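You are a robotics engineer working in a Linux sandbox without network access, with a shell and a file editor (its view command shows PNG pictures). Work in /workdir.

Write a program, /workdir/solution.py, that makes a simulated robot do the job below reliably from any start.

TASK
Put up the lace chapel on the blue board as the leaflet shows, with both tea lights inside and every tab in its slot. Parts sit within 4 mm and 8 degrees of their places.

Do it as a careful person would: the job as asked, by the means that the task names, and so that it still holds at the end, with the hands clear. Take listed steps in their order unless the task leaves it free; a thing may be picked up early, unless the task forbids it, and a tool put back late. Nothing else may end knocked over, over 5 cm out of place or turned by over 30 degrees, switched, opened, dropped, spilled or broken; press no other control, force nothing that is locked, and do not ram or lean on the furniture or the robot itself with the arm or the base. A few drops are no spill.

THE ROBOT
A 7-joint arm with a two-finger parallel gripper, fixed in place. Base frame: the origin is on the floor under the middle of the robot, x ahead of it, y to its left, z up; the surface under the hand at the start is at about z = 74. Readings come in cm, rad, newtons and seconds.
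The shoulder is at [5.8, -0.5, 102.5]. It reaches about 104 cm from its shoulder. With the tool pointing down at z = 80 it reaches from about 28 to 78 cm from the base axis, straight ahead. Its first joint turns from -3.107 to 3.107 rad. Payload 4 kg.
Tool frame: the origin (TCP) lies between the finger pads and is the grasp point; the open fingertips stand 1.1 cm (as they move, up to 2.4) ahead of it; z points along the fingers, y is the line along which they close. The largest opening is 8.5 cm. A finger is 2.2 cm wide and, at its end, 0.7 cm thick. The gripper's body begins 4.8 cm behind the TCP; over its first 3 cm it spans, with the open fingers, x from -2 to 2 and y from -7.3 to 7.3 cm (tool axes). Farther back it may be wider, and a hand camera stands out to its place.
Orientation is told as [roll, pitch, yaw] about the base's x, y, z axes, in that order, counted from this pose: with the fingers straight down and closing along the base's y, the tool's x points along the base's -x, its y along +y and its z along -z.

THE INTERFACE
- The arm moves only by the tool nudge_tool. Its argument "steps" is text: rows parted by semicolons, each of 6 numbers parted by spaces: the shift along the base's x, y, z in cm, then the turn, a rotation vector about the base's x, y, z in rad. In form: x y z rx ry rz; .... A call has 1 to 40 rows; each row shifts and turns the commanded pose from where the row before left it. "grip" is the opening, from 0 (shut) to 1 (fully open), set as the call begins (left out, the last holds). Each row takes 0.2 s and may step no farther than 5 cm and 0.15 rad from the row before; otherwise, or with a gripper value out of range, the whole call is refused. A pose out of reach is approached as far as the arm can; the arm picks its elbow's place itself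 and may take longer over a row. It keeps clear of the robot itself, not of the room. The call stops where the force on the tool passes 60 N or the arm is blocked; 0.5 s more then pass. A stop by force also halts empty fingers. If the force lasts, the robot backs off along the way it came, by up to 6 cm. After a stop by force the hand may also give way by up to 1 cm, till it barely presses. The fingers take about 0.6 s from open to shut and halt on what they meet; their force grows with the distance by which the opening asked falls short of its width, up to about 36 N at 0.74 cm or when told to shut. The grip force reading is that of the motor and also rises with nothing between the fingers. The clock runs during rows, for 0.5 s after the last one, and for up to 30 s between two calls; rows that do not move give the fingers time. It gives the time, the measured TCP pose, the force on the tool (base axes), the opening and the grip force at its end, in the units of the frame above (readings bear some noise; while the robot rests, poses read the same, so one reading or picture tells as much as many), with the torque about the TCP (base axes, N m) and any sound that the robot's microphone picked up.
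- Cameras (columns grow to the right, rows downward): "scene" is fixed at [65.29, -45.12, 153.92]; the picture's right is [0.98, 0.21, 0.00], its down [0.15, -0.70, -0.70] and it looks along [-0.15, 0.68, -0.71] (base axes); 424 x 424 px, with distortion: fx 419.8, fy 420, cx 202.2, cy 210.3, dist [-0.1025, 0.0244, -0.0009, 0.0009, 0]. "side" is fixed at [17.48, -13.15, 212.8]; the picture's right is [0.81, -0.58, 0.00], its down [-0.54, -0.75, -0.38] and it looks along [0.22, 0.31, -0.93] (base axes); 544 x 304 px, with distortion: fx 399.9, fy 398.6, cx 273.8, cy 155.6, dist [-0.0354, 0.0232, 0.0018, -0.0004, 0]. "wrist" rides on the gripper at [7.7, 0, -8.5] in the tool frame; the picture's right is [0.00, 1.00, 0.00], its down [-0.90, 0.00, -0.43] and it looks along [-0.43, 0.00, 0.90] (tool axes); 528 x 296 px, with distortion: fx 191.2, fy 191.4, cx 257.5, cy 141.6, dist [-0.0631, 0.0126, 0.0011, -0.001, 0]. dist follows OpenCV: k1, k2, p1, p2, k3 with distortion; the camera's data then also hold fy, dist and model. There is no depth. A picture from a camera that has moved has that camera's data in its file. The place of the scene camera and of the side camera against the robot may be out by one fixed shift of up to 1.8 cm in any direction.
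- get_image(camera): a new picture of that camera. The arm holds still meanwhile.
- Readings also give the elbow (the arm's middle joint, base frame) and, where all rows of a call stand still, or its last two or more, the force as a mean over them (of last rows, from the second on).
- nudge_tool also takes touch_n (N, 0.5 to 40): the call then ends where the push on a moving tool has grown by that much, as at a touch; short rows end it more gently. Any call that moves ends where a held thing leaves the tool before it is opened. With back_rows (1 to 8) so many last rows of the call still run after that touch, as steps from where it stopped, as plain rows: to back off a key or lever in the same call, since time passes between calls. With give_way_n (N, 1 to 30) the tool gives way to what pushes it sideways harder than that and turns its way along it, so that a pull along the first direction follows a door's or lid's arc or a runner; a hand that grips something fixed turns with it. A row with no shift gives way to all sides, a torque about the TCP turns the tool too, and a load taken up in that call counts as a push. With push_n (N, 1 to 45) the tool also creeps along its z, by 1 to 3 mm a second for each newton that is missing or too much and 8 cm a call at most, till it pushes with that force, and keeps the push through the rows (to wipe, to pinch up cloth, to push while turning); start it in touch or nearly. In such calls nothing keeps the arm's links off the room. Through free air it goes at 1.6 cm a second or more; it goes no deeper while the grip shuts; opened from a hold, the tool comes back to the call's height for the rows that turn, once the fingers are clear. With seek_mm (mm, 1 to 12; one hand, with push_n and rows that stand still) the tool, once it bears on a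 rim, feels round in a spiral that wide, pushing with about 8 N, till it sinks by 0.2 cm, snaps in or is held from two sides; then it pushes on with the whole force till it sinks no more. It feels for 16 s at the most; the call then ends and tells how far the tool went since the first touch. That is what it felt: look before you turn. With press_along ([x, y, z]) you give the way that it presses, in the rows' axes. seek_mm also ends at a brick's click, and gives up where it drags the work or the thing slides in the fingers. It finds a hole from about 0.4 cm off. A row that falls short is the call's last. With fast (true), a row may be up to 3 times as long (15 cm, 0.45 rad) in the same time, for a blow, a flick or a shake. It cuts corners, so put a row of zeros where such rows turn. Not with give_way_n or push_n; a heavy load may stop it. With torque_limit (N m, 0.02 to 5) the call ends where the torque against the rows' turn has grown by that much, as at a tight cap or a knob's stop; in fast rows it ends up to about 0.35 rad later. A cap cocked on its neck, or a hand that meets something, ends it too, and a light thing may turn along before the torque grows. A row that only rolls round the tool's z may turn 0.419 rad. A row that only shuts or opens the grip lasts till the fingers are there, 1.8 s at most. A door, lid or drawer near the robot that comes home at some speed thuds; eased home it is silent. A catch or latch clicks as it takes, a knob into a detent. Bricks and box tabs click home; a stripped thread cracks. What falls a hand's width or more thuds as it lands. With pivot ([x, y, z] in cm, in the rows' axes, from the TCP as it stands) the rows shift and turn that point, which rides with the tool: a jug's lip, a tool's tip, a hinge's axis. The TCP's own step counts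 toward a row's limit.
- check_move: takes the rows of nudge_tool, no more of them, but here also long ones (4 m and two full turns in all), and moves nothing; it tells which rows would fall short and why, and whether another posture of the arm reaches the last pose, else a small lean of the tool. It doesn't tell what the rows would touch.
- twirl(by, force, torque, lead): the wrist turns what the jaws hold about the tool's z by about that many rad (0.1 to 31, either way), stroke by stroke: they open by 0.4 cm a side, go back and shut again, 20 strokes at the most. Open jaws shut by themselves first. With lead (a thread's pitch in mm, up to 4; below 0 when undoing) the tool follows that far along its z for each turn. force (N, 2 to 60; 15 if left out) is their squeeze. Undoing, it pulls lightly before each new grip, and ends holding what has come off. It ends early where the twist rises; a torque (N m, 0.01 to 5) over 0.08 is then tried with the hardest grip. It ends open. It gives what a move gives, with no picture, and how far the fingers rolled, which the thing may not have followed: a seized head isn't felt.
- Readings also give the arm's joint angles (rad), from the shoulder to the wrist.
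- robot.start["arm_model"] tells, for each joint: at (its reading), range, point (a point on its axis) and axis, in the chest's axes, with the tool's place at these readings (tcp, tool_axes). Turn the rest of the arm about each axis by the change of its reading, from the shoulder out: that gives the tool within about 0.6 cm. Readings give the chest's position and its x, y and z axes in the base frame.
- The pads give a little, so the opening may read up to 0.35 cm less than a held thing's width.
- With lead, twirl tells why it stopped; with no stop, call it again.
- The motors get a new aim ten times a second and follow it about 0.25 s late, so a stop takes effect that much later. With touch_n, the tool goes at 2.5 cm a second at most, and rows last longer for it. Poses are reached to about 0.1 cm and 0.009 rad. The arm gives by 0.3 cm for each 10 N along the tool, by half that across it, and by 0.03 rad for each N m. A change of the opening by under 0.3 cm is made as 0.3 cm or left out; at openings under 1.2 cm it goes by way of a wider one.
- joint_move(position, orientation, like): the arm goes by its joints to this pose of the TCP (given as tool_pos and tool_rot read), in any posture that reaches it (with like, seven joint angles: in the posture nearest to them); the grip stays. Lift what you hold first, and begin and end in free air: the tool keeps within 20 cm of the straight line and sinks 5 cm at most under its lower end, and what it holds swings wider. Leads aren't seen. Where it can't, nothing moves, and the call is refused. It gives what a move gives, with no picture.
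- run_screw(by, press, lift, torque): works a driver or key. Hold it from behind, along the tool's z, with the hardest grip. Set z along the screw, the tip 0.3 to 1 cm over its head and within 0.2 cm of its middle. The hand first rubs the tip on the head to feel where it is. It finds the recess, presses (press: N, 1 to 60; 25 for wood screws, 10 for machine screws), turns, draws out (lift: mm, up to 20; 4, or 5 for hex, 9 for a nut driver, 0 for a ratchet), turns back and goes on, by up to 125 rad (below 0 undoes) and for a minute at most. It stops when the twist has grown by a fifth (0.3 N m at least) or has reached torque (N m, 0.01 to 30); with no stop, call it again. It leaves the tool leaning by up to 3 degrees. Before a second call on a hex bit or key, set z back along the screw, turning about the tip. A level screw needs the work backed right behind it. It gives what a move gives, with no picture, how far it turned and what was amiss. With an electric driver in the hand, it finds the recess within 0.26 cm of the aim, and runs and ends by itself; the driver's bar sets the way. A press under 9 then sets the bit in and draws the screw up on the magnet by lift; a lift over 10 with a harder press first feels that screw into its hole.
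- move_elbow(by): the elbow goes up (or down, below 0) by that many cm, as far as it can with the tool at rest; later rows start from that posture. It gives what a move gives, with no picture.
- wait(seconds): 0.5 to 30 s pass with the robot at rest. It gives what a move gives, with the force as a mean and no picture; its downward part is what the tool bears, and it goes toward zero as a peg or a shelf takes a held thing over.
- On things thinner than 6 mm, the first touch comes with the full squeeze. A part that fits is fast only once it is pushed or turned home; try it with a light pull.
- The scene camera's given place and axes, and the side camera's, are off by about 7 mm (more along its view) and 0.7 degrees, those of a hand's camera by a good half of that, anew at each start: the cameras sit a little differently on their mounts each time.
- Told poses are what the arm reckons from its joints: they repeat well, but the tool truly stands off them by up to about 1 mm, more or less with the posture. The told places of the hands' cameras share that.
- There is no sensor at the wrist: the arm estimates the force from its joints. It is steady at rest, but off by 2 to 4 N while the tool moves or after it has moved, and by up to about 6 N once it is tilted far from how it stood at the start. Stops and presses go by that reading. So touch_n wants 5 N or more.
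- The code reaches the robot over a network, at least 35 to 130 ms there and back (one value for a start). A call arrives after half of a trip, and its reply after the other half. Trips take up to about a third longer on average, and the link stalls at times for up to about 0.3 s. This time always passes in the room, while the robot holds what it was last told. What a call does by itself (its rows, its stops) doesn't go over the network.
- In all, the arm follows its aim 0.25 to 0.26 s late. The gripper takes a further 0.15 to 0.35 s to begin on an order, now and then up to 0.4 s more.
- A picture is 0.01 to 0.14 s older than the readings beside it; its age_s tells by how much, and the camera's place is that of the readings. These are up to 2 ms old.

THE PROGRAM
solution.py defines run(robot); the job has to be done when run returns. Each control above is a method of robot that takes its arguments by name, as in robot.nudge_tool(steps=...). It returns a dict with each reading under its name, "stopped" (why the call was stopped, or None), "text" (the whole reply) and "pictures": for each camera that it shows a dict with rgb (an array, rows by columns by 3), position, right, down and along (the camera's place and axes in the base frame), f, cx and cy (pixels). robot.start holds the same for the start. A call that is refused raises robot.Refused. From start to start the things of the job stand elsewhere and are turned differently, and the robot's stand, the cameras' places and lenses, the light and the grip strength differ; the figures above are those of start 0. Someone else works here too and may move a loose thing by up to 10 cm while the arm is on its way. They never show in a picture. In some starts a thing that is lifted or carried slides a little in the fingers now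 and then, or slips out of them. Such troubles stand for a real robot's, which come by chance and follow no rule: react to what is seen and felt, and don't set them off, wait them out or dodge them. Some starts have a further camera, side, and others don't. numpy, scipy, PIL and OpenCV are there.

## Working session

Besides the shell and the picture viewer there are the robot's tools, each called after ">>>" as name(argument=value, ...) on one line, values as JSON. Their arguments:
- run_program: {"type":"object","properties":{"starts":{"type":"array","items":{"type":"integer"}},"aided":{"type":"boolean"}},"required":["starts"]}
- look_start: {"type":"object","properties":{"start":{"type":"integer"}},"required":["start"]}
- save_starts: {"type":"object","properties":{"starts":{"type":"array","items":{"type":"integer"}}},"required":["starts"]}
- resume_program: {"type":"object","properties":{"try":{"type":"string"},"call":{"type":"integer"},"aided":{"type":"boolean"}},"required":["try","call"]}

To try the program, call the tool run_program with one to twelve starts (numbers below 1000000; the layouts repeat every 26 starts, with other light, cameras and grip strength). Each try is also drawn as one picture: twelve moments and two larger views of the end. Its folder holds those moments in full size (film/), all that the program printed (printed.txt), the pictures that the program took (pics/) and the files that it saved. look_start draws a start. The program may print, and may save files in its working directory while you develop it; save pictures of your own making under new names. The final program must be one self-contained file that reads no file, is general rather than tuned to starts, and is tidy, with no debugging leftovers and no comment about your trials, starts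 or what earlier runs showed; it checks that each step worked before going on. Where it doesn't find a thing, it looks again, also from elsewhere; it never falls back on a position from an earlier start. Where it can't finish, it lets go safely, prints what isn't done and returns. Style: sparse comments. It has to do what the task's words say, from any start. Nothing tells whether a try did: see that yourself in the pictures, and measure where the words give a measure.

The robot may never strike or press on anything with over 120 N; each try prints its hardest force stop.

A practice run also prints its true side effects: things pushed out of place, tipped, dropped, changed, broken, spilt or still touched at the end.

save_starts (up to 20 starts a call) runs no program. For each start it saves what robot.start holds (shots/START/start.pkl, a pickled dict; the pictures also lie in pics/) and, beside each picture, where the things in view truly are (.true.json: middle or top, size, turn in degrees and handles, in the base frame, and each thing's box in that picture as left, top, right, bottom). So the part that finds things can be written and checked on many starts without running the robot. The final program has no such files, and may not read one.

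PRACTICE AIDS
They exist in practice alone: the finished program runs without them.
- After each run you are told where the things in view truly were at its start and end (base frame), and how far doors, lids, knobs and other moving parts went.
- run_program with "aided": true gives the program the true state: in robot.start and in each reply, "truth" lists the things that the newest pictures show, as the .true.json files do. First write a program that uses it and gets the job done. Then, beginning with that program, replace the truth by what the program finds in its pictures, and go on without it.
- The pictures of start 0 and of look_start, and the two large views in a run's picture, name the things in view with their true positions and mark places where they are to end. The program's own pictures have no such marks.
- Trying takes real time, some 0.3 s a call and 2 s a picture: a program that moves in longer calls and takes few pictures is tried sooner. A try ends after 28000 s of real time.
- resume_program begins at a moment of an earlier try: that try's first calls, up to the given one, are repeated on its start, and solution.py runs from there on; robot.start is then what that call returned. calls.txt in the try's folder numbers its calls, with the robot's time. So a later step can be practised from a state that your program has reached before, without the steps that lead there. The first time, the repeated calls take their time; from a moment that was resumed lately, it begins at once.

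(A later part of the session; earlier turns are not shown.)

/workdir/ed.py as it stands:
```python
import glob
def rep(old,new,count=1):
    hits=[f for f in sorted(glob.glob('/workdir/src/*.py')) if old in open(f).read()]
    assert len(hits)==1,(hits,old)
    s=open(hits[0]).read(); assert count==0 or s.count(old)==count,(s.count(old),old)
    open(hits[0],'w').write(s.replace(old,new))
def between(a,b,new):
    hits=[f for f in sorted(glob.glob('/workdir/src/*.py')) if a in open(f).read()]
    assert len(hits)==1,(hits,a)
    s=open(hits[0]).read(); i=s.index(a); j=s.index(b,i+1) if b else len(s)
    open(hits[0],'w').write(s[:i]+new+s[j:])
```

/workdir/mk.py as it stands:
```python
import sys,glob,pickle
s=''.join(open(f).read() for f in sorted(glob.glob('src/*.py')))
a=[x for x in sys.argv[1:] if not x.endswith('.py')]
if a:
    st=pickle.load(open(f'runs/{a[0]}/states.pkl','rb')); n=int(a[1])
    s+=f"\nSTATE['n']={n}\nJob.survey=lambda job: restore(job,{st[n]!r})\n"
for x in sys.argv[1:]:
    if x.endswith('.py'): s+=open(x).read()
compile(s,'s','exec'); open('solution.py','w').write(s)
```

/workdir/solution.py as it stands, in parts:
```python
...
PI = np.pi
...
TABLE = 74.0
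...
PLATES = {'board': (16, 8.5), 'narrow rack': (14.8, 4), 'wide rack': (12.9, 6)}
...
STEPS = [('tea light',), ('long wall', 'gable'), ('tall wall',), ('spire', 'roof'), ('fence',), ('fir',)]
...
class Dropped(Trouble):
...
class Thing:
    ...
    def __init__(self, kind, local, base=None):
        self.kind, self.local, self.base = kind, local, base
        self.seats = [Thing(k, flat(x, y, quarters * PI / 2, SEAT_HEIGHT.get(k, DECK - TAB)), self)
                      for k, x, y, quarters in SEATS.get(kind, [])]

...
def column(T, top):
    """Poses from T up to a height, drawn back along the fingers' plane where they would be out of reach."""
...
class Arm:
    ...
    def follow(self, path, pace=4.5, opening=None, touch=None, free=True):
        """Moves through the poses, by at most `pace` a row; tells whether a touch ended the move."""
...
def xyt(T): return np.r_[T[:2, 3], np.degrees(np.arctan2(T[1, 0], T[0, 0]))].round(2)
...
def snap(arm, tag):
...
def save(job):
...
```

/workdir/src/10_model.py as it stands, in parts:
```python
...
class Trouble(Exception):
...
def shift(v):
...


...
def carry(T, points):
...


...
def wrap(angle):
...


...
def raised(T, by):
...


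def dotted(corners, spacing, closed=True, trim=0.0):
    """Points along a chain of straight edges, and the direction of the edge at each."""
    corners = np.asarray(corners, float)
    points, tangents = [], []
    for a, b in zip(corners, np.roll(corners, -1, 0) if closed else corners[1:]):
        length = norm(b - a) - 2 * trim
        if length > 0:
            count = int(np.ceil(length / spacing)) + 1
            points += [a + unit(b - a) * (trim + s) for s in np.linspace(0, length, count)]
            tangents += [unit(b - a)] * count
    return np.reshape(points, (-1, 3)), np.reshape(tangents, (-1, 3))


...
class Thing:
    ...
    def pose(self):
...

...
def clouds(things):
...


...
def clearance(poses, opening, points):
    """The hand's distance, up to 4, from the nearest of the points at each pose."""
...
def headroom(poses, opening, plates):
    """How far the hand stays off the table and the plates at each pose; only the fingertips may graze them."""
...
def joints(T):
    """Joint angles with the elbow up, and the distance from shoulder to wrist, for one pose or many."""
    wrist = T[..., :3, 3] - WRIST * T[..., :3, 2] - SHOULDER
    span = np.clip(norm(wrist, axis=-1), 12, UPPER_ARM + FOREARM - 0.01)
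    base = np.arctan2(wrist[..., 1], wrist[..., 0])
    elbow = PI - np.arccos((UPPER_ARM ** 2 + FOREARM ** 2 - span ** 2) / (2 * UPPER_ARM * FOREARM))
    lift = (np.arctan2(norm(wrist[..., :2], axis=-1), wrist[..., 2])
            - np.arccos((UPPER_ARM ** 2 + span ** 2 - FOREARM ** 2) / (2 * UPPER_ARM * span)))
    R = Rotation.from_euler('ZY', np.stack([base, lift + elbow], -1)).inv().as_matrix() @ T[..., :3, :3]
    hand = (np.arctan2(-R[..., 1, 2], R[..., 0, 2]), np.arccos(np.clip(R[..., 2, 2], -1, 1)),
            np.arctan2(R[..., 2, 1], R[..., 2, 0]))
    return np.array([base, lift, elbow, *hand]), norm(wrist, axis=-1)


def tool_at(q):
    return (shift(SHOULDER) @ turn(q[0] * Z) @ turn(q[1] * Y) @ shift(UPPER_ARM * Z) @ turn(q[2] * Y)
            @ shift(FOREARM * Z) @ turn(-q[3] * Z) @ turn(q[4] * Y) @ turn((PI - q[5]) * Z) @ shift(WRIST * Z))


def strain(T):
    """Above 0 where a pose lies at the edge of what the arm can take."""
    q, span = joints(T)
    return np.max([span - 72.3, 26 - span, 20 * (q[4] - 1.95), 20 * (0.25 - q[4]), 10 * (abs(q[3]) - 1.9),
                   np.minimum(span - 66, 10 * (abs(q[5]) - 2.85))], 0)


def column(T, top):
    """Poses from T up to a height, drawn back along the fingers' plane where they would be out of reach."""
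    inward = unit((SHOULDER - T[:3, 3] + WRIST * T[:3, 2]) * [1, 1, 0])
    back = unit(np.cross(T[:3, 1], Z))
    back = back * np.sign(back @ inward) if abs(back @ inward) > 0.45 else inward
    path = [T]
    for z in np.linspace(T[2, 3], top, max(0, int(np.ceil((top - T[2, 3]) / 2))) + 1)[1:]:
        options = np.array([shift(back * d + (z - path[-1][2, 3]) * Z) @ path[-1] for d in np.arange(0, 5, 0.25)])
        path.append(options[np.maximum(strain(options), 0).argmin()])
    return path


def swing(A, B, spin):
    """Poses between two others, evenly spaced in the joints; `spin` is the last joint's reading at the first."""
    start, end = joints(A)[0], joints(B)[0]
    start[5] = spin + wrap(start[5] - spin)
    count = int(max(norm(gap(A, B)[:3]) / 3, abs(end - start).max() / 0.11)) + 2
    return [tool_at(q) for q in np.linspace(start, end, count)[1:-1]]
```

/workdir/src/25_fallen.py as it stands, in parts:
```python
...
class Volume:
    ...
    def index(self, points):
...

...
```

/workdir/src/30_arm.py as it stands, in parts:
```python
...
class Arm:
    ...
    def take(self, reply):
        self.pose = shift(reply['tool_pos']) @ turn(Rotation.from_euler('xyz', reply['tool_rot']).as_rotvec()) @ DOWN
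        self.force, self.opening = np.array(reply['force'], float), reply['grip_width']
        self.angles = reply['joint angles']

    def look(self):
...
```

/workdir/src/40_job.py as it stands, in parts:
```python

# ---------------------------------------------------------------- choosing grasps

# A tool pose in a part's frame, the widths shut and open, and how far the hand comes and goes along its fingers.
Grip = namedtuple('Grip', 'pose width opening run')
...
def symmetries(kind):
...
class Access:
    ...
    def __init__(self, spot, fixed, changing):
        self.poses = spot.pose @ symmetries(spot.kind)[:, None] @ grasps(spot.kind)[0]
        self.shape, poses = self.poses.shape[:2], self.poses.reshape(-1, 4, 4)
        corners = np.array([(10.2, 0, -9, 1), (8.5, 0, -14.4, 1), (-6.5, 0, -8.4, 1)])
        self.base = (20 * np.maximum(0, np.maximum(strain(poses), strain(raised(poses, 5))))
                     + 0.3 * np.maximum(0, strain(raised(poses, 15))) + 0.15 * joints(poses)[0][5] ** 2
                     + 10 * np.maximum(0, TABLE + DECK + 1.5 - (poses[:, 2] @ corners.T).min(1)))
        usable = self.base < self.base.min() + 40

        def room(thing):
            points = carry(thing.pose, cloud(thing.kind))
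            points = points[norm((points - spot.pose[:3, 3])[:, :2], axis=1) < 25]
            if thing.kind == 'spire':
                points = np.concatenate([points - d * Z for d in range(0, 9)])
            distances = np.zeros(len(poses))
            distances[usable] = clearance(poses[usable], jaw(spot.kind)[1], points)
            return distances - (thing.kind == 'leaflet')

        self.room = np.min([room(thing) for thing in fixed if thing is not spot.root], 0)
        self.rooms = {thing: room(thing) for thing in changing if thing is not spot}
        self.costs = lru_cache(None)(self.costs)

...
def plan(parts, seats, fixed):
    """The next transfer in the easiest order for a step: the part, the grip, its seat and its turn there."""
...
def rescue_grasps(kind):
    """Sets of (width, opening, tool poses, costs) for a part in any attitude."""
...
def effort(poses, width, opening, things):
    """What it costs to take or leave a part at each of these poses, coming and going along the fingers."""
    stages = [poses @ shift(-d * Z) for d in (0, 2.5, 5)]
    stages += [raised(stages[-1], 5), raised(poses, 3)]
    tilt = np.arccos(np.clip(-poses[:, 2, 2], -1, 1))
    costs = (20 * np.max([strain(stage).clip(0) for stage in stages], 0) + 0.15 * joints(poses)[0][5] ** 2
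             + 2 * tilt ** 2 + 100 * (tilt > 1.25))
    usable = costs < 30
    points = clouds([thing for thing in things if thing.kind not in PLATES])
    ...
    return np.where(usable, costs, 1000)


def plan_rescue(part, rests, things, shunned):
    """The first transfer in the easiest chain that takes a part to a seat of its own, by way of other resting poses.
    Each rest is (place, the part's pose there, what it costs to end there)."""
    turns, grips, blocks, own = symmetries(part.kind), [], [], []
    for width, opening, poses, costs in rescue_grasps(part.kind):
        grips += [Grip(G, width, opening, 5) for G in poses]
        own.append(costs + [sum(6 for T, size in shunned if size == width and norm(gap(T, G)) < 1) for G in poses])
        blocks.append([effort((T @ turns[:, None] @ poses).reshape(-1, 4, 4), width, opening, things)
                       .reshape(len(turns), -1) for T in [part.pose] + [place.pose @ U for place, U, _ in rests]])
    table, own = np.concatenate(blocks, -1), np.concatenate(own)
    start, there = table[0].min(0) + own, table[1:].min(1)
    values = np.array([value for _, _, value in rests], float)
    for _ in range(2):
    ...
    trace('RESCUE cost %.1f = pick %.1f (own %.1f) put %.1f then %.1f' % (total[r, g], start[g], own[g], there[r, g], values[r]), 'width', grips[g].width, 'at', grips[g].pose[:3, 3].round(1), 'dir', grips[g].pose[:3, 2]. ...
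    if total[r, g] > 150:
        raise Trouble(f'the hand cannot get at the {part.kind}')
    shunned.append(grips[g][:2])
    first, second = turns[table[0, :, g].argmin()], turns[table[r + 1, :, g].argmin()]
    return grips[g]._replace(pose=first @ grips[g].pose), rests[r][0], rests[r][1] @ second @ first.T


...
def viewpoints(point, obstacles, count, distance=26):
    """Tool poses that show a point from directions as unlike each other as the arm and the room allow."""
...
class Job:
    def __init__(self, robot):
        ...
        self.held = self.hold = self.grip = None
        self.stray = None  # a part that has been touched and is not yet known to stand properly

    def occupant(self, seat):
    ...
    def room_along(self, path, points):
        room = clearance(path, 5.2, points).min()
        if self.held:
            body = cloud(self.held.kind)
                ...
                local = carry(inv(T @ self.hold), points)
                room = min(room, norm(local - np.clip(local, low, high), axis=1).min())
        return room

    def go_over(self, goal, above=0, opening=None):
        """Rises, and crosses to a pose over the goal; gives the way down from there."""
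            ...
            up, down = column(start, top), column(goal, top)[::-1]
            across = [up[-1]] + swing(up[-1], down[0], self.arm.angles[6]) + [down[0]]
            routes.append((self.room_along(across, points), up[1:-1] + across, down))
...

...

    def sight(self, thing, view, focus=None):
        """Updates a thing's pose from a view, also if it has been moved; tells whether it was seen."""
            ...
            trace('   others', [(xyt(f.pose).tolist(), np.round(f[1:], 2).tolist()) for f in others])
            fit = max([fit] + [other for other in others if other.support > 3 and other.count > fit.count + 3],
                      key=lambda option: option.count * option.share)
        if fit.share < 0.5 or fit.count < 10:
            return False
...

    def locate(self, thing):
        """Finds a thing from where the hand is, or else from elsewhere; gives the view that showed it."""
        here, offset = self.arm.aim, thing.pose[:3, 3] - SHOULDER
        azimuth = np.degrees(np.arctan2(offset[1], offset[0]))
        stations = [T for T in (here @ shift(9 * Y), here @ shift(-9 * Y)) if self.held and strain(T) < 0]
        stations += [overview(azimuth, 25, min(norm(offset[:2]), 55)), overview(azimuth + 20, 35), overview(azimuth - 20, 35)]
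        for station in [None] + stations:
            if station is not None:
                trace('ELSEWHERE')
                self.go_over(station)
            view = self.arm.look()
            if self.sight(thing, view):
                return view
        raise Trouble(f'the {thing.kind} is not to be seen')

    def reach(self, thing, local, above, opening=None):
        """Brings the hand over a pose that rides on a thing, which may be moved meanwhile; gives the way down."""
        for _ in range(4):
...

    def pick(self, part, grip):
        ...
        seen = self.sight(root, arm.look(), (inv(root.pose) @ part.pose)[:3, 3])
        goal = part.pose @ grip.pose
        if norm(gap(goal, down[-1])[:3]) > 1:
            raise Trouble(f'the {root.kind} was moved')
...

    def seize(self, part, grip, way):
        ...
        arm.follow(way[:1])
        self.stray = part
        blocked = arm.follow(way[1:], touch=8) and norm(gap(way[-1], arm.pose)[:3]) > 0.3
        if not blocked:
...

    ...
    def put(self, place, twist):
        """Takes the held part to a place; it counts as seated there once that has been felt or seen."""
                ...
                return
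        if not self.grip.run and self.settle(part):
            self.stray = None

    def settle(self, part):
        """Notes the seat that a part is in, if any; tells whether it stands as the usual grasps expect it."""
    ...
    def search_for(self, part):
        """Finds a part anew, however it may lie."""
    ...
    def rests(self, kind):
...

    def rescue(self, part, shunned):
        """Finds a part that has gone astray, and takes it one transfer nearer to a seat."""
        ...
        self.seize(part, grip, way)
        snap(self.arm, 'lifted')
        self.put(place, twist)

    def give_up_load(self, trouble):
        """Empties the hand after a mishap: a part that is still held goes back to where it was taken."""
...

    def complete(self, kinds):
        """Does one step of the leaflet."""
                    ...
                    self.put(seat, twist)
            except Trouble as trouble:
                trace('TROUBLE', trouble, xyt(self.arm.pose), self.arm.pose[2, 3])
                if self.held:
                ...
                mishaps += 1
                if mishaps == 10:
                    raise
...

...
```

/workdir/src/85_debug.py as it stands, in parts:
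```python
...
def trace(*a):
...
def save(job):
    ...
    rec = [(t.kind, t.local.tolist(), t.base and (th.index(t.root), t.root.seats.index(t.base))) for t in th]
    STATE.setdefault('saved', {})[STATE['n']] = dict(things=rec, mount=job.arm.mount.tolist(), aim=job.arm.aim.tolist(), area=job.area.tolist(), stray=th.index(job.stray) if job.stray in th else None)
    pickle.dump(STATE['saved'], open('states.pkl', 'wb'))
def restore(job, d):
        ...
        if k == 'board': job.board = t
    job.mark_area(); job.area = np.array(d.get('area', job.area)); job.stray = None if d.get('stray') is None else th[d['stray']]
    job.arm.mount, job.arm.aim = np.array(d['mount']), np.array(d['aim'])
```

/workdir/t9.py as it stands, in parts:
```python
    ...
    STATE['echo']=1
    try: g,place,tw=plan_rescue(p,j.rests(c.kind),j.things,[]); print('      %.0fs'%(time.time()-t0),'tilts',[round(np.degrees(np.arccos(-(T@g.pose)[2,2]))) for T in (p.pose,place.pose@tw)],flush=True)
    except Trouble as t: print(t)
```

```bash
cd /workdir && python3 - <<'E'
from ed import *
between("    hand = (np.arctan2(-R[..., 1, 2]","\n\ndef tool_at",'''    bend = np.where(abs(np.arctan2(R[..., 1, 2], R[..., 0, 2])) < 1.9, 1, -1)
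    hand = (np.arctan2(-bend * R[..., 1, 2], bend * R[..., 0, 2]), bend * np.arccos(np.clip(R[..., 2, 2], -1, 1)),
            np.arctan2(bend * R[..., 2, 1], bend * R[..., 2, 0]))
    return np.array([base, lift, elbow, *hand]), norm(wrist, axis=-1)
''')
between("    return np.max([span - 72.3","def column",'''    return np.max([span - 72.3, 25.5 - span, 20 * (abs(q[4]) - 1.95), np.minimum(span - 66, 10 * (abs(q[5]) - 2.85))], 0)


def awkwardness(T):
    """A mild cost for a wrist that is far turned, straight or bent backward."""
    q = joints(T)[0]
    return 0.15 * q[5] ** 2 + np.clip(10 * (0.3 - q[4]), 0, 2)


''')
between("def swing(","    count = int(",'''def swing(A, B, wrist):
    """Poses between two others, evenly spaced in the joints; `wrist` holds the last three joints' readings at the first."""
    start, end = joints(A)[0], joints(B)[0]
    start[3:] = wrist + min(wrap(start[3:] - wrist), wrap(start[3:] * [1, -1, 1] + [PI, 0, PI] - wrist), key=norm)
''')
rep("self.arm.angles[6])","self.arm.angles[4:])",0)
rep("self.angles = reply['joint angles']","self.angles = np.array(reply['joint angles'])")
rep("+ 0.3 * np.maximum(0, strain(raised(poses, 15))) + 0.15 * joints(poses)[0][5] ** 2","+ 0.3 * np.maximum(0, strain(raised(poses, 15))) + awkwardness(poses)")
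rep("for stage in stages], 0) + 0.15 * joints(poses)[0][5] ** 2","for stage in stages], 0) + awkwardness(poses)")
rep("        room = clearance(path, 5.2, points).min()\n","        room = min(clearance(path, 5.2, points).min(), headroom(np.array(path), 5.2, []).min())\n")
rep("room = min(room, norm(local - np.clip(local, low, high), axis=1).min())","room = min(room, norm(local - np.clip(local, low, high), axis=1).min(),\n                           carry(T @ self.hold, body)[:, 2].min() - TABLE)")
between("    def locate(self, thing):","    def reach(",'''    def locate(self, thing):
        """Finds a thing from where the hand is, or else from elsewhere."""
        if self.sight(thing, self.arm.look()):
            return
        here, points = self.arm.aim, clouds(self.things)
        stations = [here @ shift(side * 9 * Y) for side in (1, -1)] + viewpoints(thing.pose[:3, 3], points, 5, 38)
        for station in stations:
            if strain(station) < 0 and self.room_along([station], points) > 2.5:
                trace('ELSEWHERE')
                self.go_over(station)
                if self.sight(thing, self.arm.look(), support=2.5):
                    return
        if thing.kind not in PLATES:
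            self.stray = thing
        raise Trouble(f'the {thing.kind} is not to be seen')

''')
rep("def sight(self, thing, view, focus=None):","def sight(self, thing, view, focus=None, support=0):")
rep("other.support > 3 and","other.support > 2.5 and")
rep("if fit.share < 0.5 or fit.count < 10:","if fit.share < 0.5 or fit.count < 10 or fit.support < support - 0.01:")
E
python3 t9.py '017*' '[8,9,10,11,24,26,27]'
```

```text
8 tea light tilt 90 RESCUE cost 23.0 = pick 6.9 (own 5.8) put 0.7 then 15.3 width 3.55 at [-1.7  0.  -1.1] dir [0.83 0.   0.55] to table
      7s tilts [33, 34]
9 gable tilt 105 RESCUE cost 61.2 = pick 35.9 (own 11.8) put 0.7 then 24.7 width 6.6 at [ 0.  -1.8  3.2] dir [0.   0.87 0.5 ] to table
      8s tilts [15, 30]
10 tall wall tilt 90 RESCUE cost 13.7 = pick 12.4 (own 9.1) put 1.2 then 0.0 width 5.0 at [-0.  -1.7  7.2] dir [ 0.    0.71 -0.71] to board
      13s tilts [45, 45]
11 fence tilt 122 RESCUE cost 36.3 = pick 11.2 (own 11.2) put 0.6 then 24.5 width 5.8 at [ 0.  -2.   2.6] dir [0.   0.87 0.5 ] to table
      6s tilts [2, 30]
24 gable tilt 103 RESCUE cost 188.9 = pick 162.2 (own 11.4) put 3.2 then 23.5 width 6.6 at [ 0.  -1.8  5.8] dir [0.   0.71 0.71] to table
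the hand cannot get at the gable
26 fence tilt 52 RESCUE cost 13.5 = pick 12.3 (own 9.6) put 1.3 then 0.0 width 5.8 at [-0.  -1.6  4. ] dir [ 0.    0.71 -0.71] to board
      6s tilts [7, 45]
27 fir tilt 90 RESCUE cost 16.3 = pick 12.7 (own 9.5) put 3.5 then 0.0 width 2.7 at [0.  1.4 7.8] dir [ 0.   -0.71 -0.71] to board
      10s tilts [45, 45]
```

```bash
cd /workdir && python3 - <<'E'
from ed import *
rep("        self.stray = None  # a part that has been touched and is not yet known to stand properly\n","")
rep("        self.kind, self.local, self.base = kind, local, base\n","        self.kind, self.local, self.base = kind, local, base\n        self.astray = False  # touched, and not yet known to stand properly\n")
rep('''        if thing.kind not in PLATES:
            self.stray = thing
''','''        thing.astray = thing.kind not in PLATES
''')
rep("        self.stray = part\n","        part.astray = True\n")
rep('''        if not self.grip.run and self.settle(part):
            self.stray = None
''','''        part.astray = bool(self.grip.run) or not self.settle(part)
''')
between("    def rescue(self","        goal = part.pose @ grip.pose\n        way = [goal @",'''    def rescue(self, part, shunned, limit):
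        """Takes a stray part one transfer nearer to a seat, unless that costs more than the limit."""
        self.search_for(part)
        part.astray = not self.settle(part)
        if not part.astray:
            return True
        save(self)
        others = [thing for thing in self.things if thing is not part]
        cost, grip, place, twist = plan_rescue(part, self.rests(part.kind), others, shunned)
        if cost > limit:
            return False
        shunned.append(part.pose @ grip.pose)
''')
rep("        snap(self.arm, 'lifted')\n        self.put(place, twist)\n","        snap(self.arm, 'lifted')\n        self.put(place, twist)\n        return True\n")
between("    turns, grips, blocks, own =","    start, there =",'''    turns, grips, blocks, own = symmetries(part.kind), [], [], []
    for width, opening, poses, costs in rescue_grasps(part.kind):
        grips += [Grip(G, width, opening, 5) for G in poses]
        own += list(costs)
        tools = [(T @ turns[:, None] @ poses) for T in [part.pose] + [place.pose @ U for place, U, _ in rests]]
        blocks.append([effort(T.reshape(-1, 4, 4), width, opening, things).reshape(len(turns), -1) for T in tools])
        blocks[-1][0] += sum(6 * (norm(tools[0] - T, axis=(2, 3)) < 1.2) for T in shunned)
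    table = np.concatenate(blocks, -1)
''')
between("    if total[r, g] > 150:","\n\n# ------",'''    first, second = turns[table[0, :, g].argmin()], turns[table[r + 1, :, g].argmin()]
    return total[r, g], grips[g]._replace(pose=first @ grips[g].pose), rests[r][0], rests[r][1] @ second @ first.T
''')
rep('''    Each rest is (place, the part's pose there, what it costs to end there)."""''','''    Each rest is (place, the part's pose there, what it costs to end there); the shunned tool poses have been tried."""''')
between("    def complete(self, kinds):","            except Trouble as trouble:\n                trace('TROUBLE'",'''    def transfer(self, parts):
        kinds = {part.kind for part in parts}
        seats = [seat for seat in self.board.seats if seat.kind in kinds and not self.occupant(seat)]
        part, grip, seat, twist = plan(parts, seats, [thing for thing in self.things if thing not in parts])
        trace('==', part.kind, xyt(part.pose), 'to', xyt(seat.local), 'grasp', grip.pose[:3, 3].round(1), 'lean %.0f' % np.degrees(np.arccos(min(1, -grip.pose[2, 2]))))
        self.pick(part, grip)
        self.put(seat, twist)

    def complete(self, kinds):
        """Does one step of the leaflet."""
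        shunned, mishaps = [], 0
        for _ in range(30):
            strays = [thing for thing in self.things if thing.astray]
            ready = [thing for thing in self.things
                     if thing.kind in kinds and thing.root is not self.board and not thing.astray]
            if not strays and not ready:
                return
            save(self)
            try:
                if not any(self.rescue(part, shunned, 50 if ready else 120) for part in strays):
                    if not ready:
                        raise Trouble(f'the hand cannot get at the {strays[0].kind}')
                    self.transfer(ready)
''')
rep("stray=th.index(job.stray) if job.stray in th else None)","astray=[t.astray for t in th])")
rep("; job.stray = None if d.get('stray') is None else th[d['stray']]","\n    for t, a in zip(th, d.get('astray', [])): t.astray = a")
E
cat > x/rescue.py <<'E'
_H=dict(done=set(),rng=None,p=0.45)
def hook(job):
    arm=job.arm; part=job.held
    if _H['rng'] is None: _H['rng']=np.random.default_rng(int(abs(job.board.pose[0,3])*1000))
    rng=_H['rng']
    if part in _H['done']: return
    _H['done'].add(part)
    if rng.random()>_H['p']: return
    mid=rng.random()<0.35
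    h=rng.uniform(0.5,5) if part.kind=='tea light' else rng.uniform(4,13)
    if mid and part.kind!='tea light':
        T=shift((job.board.pose[:3,3]-arm.aim[:3,3])*[1,1,0]*rng.uniform(.25,.6))@arm.aim; job.go_over(T,1)
    else:
        arm.follow(column(arm.aim,arm.aim[2,3]+h)); arm.follow([shift([*rng.normal(0,0.2,2),0])@arm.aim])
    trace('FORCED',part.kind,(arm.pose@job.hold)[:3,3].round(1))
    arm.load_width=0; arm.grip(job.grip.opening); raise Dropped('forced')
def _build(job):
    for kinds in STEPS:
        try: job.complete(kinds)
        except Trouble as t:
            trace('GAVE UP',t)
            for p in job.things: p.astray=False
Job.build=_build
E
sed -i 's/if mishaps == 10:/if mishaps == 8:/' src/40_job.py; python3 mk.py x/rescue.py; sed -i 's/g,place,tw=plan_rescue/cost,g,place,tw=plan_rescue/' t9.py; python3 t9.py '017*' '[10]'; python3 -m pyflakes solution.py 2>&1 | head
```

```text
10 tall wall tilt 90 RESCUE cost 13.7 = pick 12.4 (own 9.1) put 1.2 then 0.0 width 5.0 at [-0.  -1.7  7.2] dir [ 0.    0.71 -0.71] to board
      14s tilts [45, 45]
python3.13: No module named pyflakes
```

>>> run_program(starts=[5,13], aided=true)

```text
start 5: the program crashed; ended at 889 s after 441 calls; force stops 0; side effects: none; picture: runs/018_start5/film.png
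truly, at the start (base frame, cm): blue slotted board middle [47.4, 28.0, 75.1], turned -40.0 degrees; lace fence middle [18.6, 31.8, 76.8], turned -47.0 degrees; lace fence middle [21.4, 34.4, 76.8], turned -47.0 degrees; lace fence middle [24.2, 37.0, 76.8], turned -47.0 degrees; lace fence middle [26.9, 39.6, 76.8], turned -47.0 degrees; tall lace wall middle [29.8, 42.3, 81.1], turned -47.0 degrees; tall lace wall middle [32.6, 44.9, 81.1], turned -47.0 degrees; tall lace wall middle [35.3, 47.5, 81.1], turned -47.0 degrees; tall lace wall middle [38.1, 50.1, 81.1], turned -47.0 degrees; lace fir middle [60.0, -4.7, 79.2], turned -33.0 degrees; lace fir middle [62.1, -1.5, 79.2], turned -33.0 degrees; lace fir middle [64.2, 1.7, 79.2], turned -33.0 degrees; long lace wall middle [66.2, 4.8, 77.9], turned -33.0 degrees; long lace wall middle [68.3, 8.0, 77.9], turned -33.0 degrees; lace gable middle [70.4, 11.2, 79.9], turned -33.0 degrees; lace gable middle [72.5, 14.4, 79.9], turned -33.0 degrees
truly, at the end (base frame, cm): blue slotted board middle [47.4, 28.0, 75.1], turned -40.0 degrees; lace fence middle [18.6, 31.7, 76.8], turned -47.0 degrees; lace fence middle [21.3, 34.3, 76.8], turned -47.0 degrees; lace fence middle [24.1, 36.9, 76.8], turned -47.0 degrees; lace fence middle [26.9, 39.5, 76.8], turned -47.0 degrees; tall lace wall middle [29.7, 42.3, 81.1], turned -47.0 degrees; tall lace wall middle [32.2, 44.6, 81.1], turned -47.0 degrees; tall lace wall middle [33.7, 46.1, 81.7], turned -47.0 degrees; tall lace wall middle [45.9, 36.8, 81.1], turned 140.0 degrees; lace fir middle [60.0, -4.7, 79.2], turned -33.0 degrees; lace fir middle [62.1, -1.5, 79.2], turned -33.0 degrees; lace fir middle [64.2, 1.6, 79.2], turned -33.0 degrees; long lace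 wall middle [49.8, 24.9, 77.9], turned -40.0 degrees; long lace wall middle [54.5, 30.4, 77.9], turned -40.0 degrees; lace gable middle [56.3, 24.1, 79.9], turned 50.0 degrees; lace gable middle [48.0, 31.2, 79.9], turned 50.0 degrees
Traceback (most recent call last):
  File "solution.py", line 1575, in run
    try: _run(spy)
         ~~~~^^^^^
  File "solution.py", line 1531, in run
    job.build()
    ~~~~~~~~~^^
  File "solution.py", line 1595, in _build
    try: job.complete(kinds)
         ~~~~~~~~~~~~^^^^^^^
  File "solution.py", line 1505, in complete
    if not any(self.rescue(part, shunned, 50 if ready else 120) for part in strays):
           ~~~^^^^^^^^^^^^^^^^^^^^^^^^^^^^^^^^^^^^^^^^^^^^^^^^^^^^^^^^^^^^^^^^^^^^^
  File "solution.py", line 1505, in <genexpr>
    if not any(self.rescue(part, shunned, 50 if ready else 120) for part in strays):
               ~~~~~~~~~~~^^^^^^^^^^^^^^^^^^^^^^^^^^^^^^^^^^^^^
  File "solution.py", line 1457, in rescue
    self.search_for(part)
    ~~~~~~~~~~~~~~~^^^^^^
  File "solution.py", line 1411, in search_for
    trace('FOUND %.2f' % score, repr((kind, T.round(3).tolist())))
                                            ^^^^^^^
AttributeError: 'NoneType' object has no attribute 'round'

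start 13: the program ran to its end; ended at 5537 s after 2616 calls; force stops 0; side effects: none; picture: runs/018_start13/film.png
truly, at the start (base frame, cm): blue slotted board middle [46.3, -10.4, 75.1], turned -172.0 degrees; lace fence middle [35.5, 9.2, 76.8], turned -91.0 degrees; lace fence middle [39.3, 9.1, 76.8], turned -91.0 degrees; lace fence middle [43.1, 9.0, 76.8], turned -91.0 degrees; lace fence middle [46.9, 9.0, 76.8], turned -91.0 degrees; tall lace wall middle [50.8, 8.9, 81.1], turned -91.0 degrees; tall lace wall middle [54.6, 8.8, 81.1], turned -91.0 degrees; tall lace wall middle [58.4, 8.7, 81.1], turned -91.0 degrees; tall lace wall middle [62.2, 8.6, 81.1], turned -91.0 degrees; lace fir middle [35.2, -29.8, 79.2], turned -92.0 degrees; lace fir middle [39.0, -30.0, 79.2], turned -92.0 degrees; lace fir middle [42.8, -30.1, 79.2], turned -92.0 degrees; long lace wall middle [46.6, -30.2, 77.9], turned -92.0 degrees; long lace wall middle [50.4, -30.4, 77.9], turned -92.0 degrees; lace gable middle [54.1, -30.5, 79.9], turned -92.0 degrees; lace gable middle [57.9, -30.6, 79.9], turned -92.0 degrees
truly, at the end (base frame, cm): blue slotted board middle [46.3, -10.4, 75.1], turned -172.0 degrees; lace fence middle [35.3, 9.2, 76.8], turned -91.0 degrees; lace fence middle [39.1, 9.1, 76.8], turned -91.0 degrees; lace fence middle [42.9, 9.0, 76.8], turned -91.0 degrees; lace fence middle [50.8, 21.7, 74.1], turned 177.0 degrees; tall lace wall middle [50.5, 8.9, 81.1], turned -91.0 degrees; tall lace wall middle [53.8, -14.8, 81.1], turned -172.0 degrees; tall lace wall middle [53.0, -9.5, 81.1], turned -171.0 degrees; tall lace wall middle [56.0, -11.7, 81.1], turned 98.0 degrees; lace fir middle [33.8, -17.8, 79.2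], turned 8.0 degrees; lace fir middle [39.9, -27.4, 75.9], turned 145.0 degrees; lace fir middle [43.1, -30.1, 79.2], turned -92.0 degrees; long lace wall middle [46.9, -30.2, 77.9], turned -92.0 degrees; long lace wall middle [49.0, -30.3, 78.4], turned -92.0 degrees; lace gable middle [48.3, -12.9, 79.9], turned -82.0 degrees; lace gable middle [37.4, -14.5, 79.9], turned 98.0 degrees
```

```bash
cd /workdir && ls && wc -l src/* && grep -E "FORCED|FOUND|RESCUE|TROUBLE|GAVE|TRY|CHECK|SET|gripped" runs/018_start5/log.txt | cut -c1-220 | tail -80
```

```text
ba.py
body.py
dd.py
dev.py
ed.py
found.pkl
lib.py
mk.py
mont.py
o1.txt
o2.txt
pics
pv.py
runs
shots
sm.py
solution.py
sq.py
src
src_bak1
ss.py
start0
t1.py
t2.py
t3.py
t4.py
t5.py
t6.py
t7.py
t8.py
t9.py
v
x
xlib.py
  341 src/10_model.py
  284 src/20_vision.py
  162 src/25_fallen.py
   74 src/30_arm.py
  673 src/40_job.py
   26 src/85_debug.py
   16 src/90_wrap.py
 1576 total
  56  117.5 gripped 3.52 [ 0.013  0.018  0.04   0.001 -0.002 -0.   ] [ 0.6 -0.2  0.1] q [ 0.339  0.599 -0.173  2.211  0.288  0.349 -0.4  ]
  68  131.7 SET tea light left -0.01
  72  136.2 CHECK tea light [ 0.   -0.06  0.  ] [ 0.  0. -0.]
  79  147.7 gripped 3.52 [-0.008  0.01  -0.01  -0.    -0.001  0.001] [1.4 2.2 0.2] q [-0.227  1.044 -0.096  1.063  0.096  1.037 -0.201]
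  91  164.5 SET tea light left -0.01
  95  168.9 CHECK tea light [-0.02  0.03  0.  ] [ 0.  0. -0.]
 103  181.9 gripped 0.24 [-0.003  0.035  0.091 -0.004 -0.002 -0.002] [ 0.6 -0.1  1.8] q [ 0.227  1.049 -0.019  0.813  0.068  1.239 -0.836]
 120  202.4 TRY gable 0 0 left -0.04
 123  206.6 CHECK gable [-0.  0.  0.] [ 0.  0. -0.]
 130  218.3 gripped 0.24 [-0.035  0.017 -0.014 -0.003 -0.001  0.   ] [-0.1  1.1 -0.5] q [ 0.155  1.009 -0.042  0.901  0.04   1.232 -0.766]
 147  236.8 TRY gable 0 0 left -0.02
 150  241.2 CHECK gable [ 0. -0.  0.] [ 0.  0. -0.]
 157  251.9 gripped 0.24 [-0.009  0.028  0.016  0.001  0.002  0.   ] [0.9 1.1 0.9] q [ 0.117  0.99  -0.019  1.077  0.017  1.077 -0.712]
 174  271.7 TRY long wall 0 0 left 0.00
 177  275.9 CHECK long wall [0. 0. 0.] [ 0.  0. -0.]
 184  286.1 gripped 0.24 [-0.053  0.036 -0.079  0.003 -0.002 -0.002] [0.6 2.1 1.1] q [ 0.065  0.918 -0.045  1.248 -0.005  1.023 -0.67 ]
 201  305.5 TRY long wall 0 0 left -0.01
 204  309.8 CHECK long wall [-0.  0.  0.] [ 0.  0. -0.]
 212  325.6 gripped 0.24 [ 0.018 -0.003  0.006  0.001  0.001  0.002] [ 0.9 -0.6  0.7] q [ 0.897  0.843 -0.206  1.192  0.168  1.121  1.222]
 230  348.3 TRY tall wall 0 0 left -0.00
 233  352.7 CHECK tall wall [-0.  0.  0.] [0. 0. 0.]
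 240  366.3 gripped 0.24 [ 0.042 -0.014 -0.054  0.001 -0.001  0.004] [-0.4  0.5 -0.1] q [ 0.794  0.794 -0.412  1.354  0.335  1.061  1.073]
 243  370.5 FORCED tall wall [35.1 47.5 85.2]
 244  372.1 TROUBLE forced [ 35.12  47.48 133.71] 96.61
 265  412.8 FOUND 0.93 ('tall wall', [[-0.689, -0.691, -0.219, 35.049], [0.725, -0.655, -0.214, 47.332], [0.004, -0.306, 0.952, 75.514], [0.0, 0.0, 0.0, 1.0]])
 291  491.0 FOUND 0.36 ('tall wall', [[0.896, -0.105, -0.431, 4.496], [-0.441, -0.103, -0.892, 11.757], [0.049, 0.989, -0.139, 95.851], [0.0, 0.0, 0.0, 1.0]])
 316  583.9 FOUND 0.79 ('tall wall', [[-0.611, 0.651, 0.451, -7.501], [0.14, 0.649, -0.748, 31.647], [-0.779, -0.394, -0.488, 87.469], [0.0, 0.0, 0.0, 1.0]])
 348  648.1 FOUND 0.43 ('tall wall', [[0.619, 0.688, -0.378, -0.827], [0.441, 0.094, 0.893, 2.041], [0.65, -0.719, -0.246, 100.3], [0.0, 0.0, 0.0, 1.0]])
 361  685.6 TROUBLE the tall wall is not to be found [ 54.99 -28.4  -30.11] 117.2
 380  734.5 FOUND 0.94 ('tall wall', [[0.689, 0.689, -0.225, 35.107], [-0.725, 0.657, -0.208, 47.282], [0.004, 0.307, 0.952, 75.474], [0.0, 0.0, 0.0, 1.0]])
 412  815.5 FOUND 0.67 ('tall wall', [[-0.004, 0.697, 0.717, -8.056], [-0.101, 0.713, -0.694, 46.65], [-0.995, -0.075, 0.068, 80.215], [0.0, 0.0, 0.0, 1.0]])
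```

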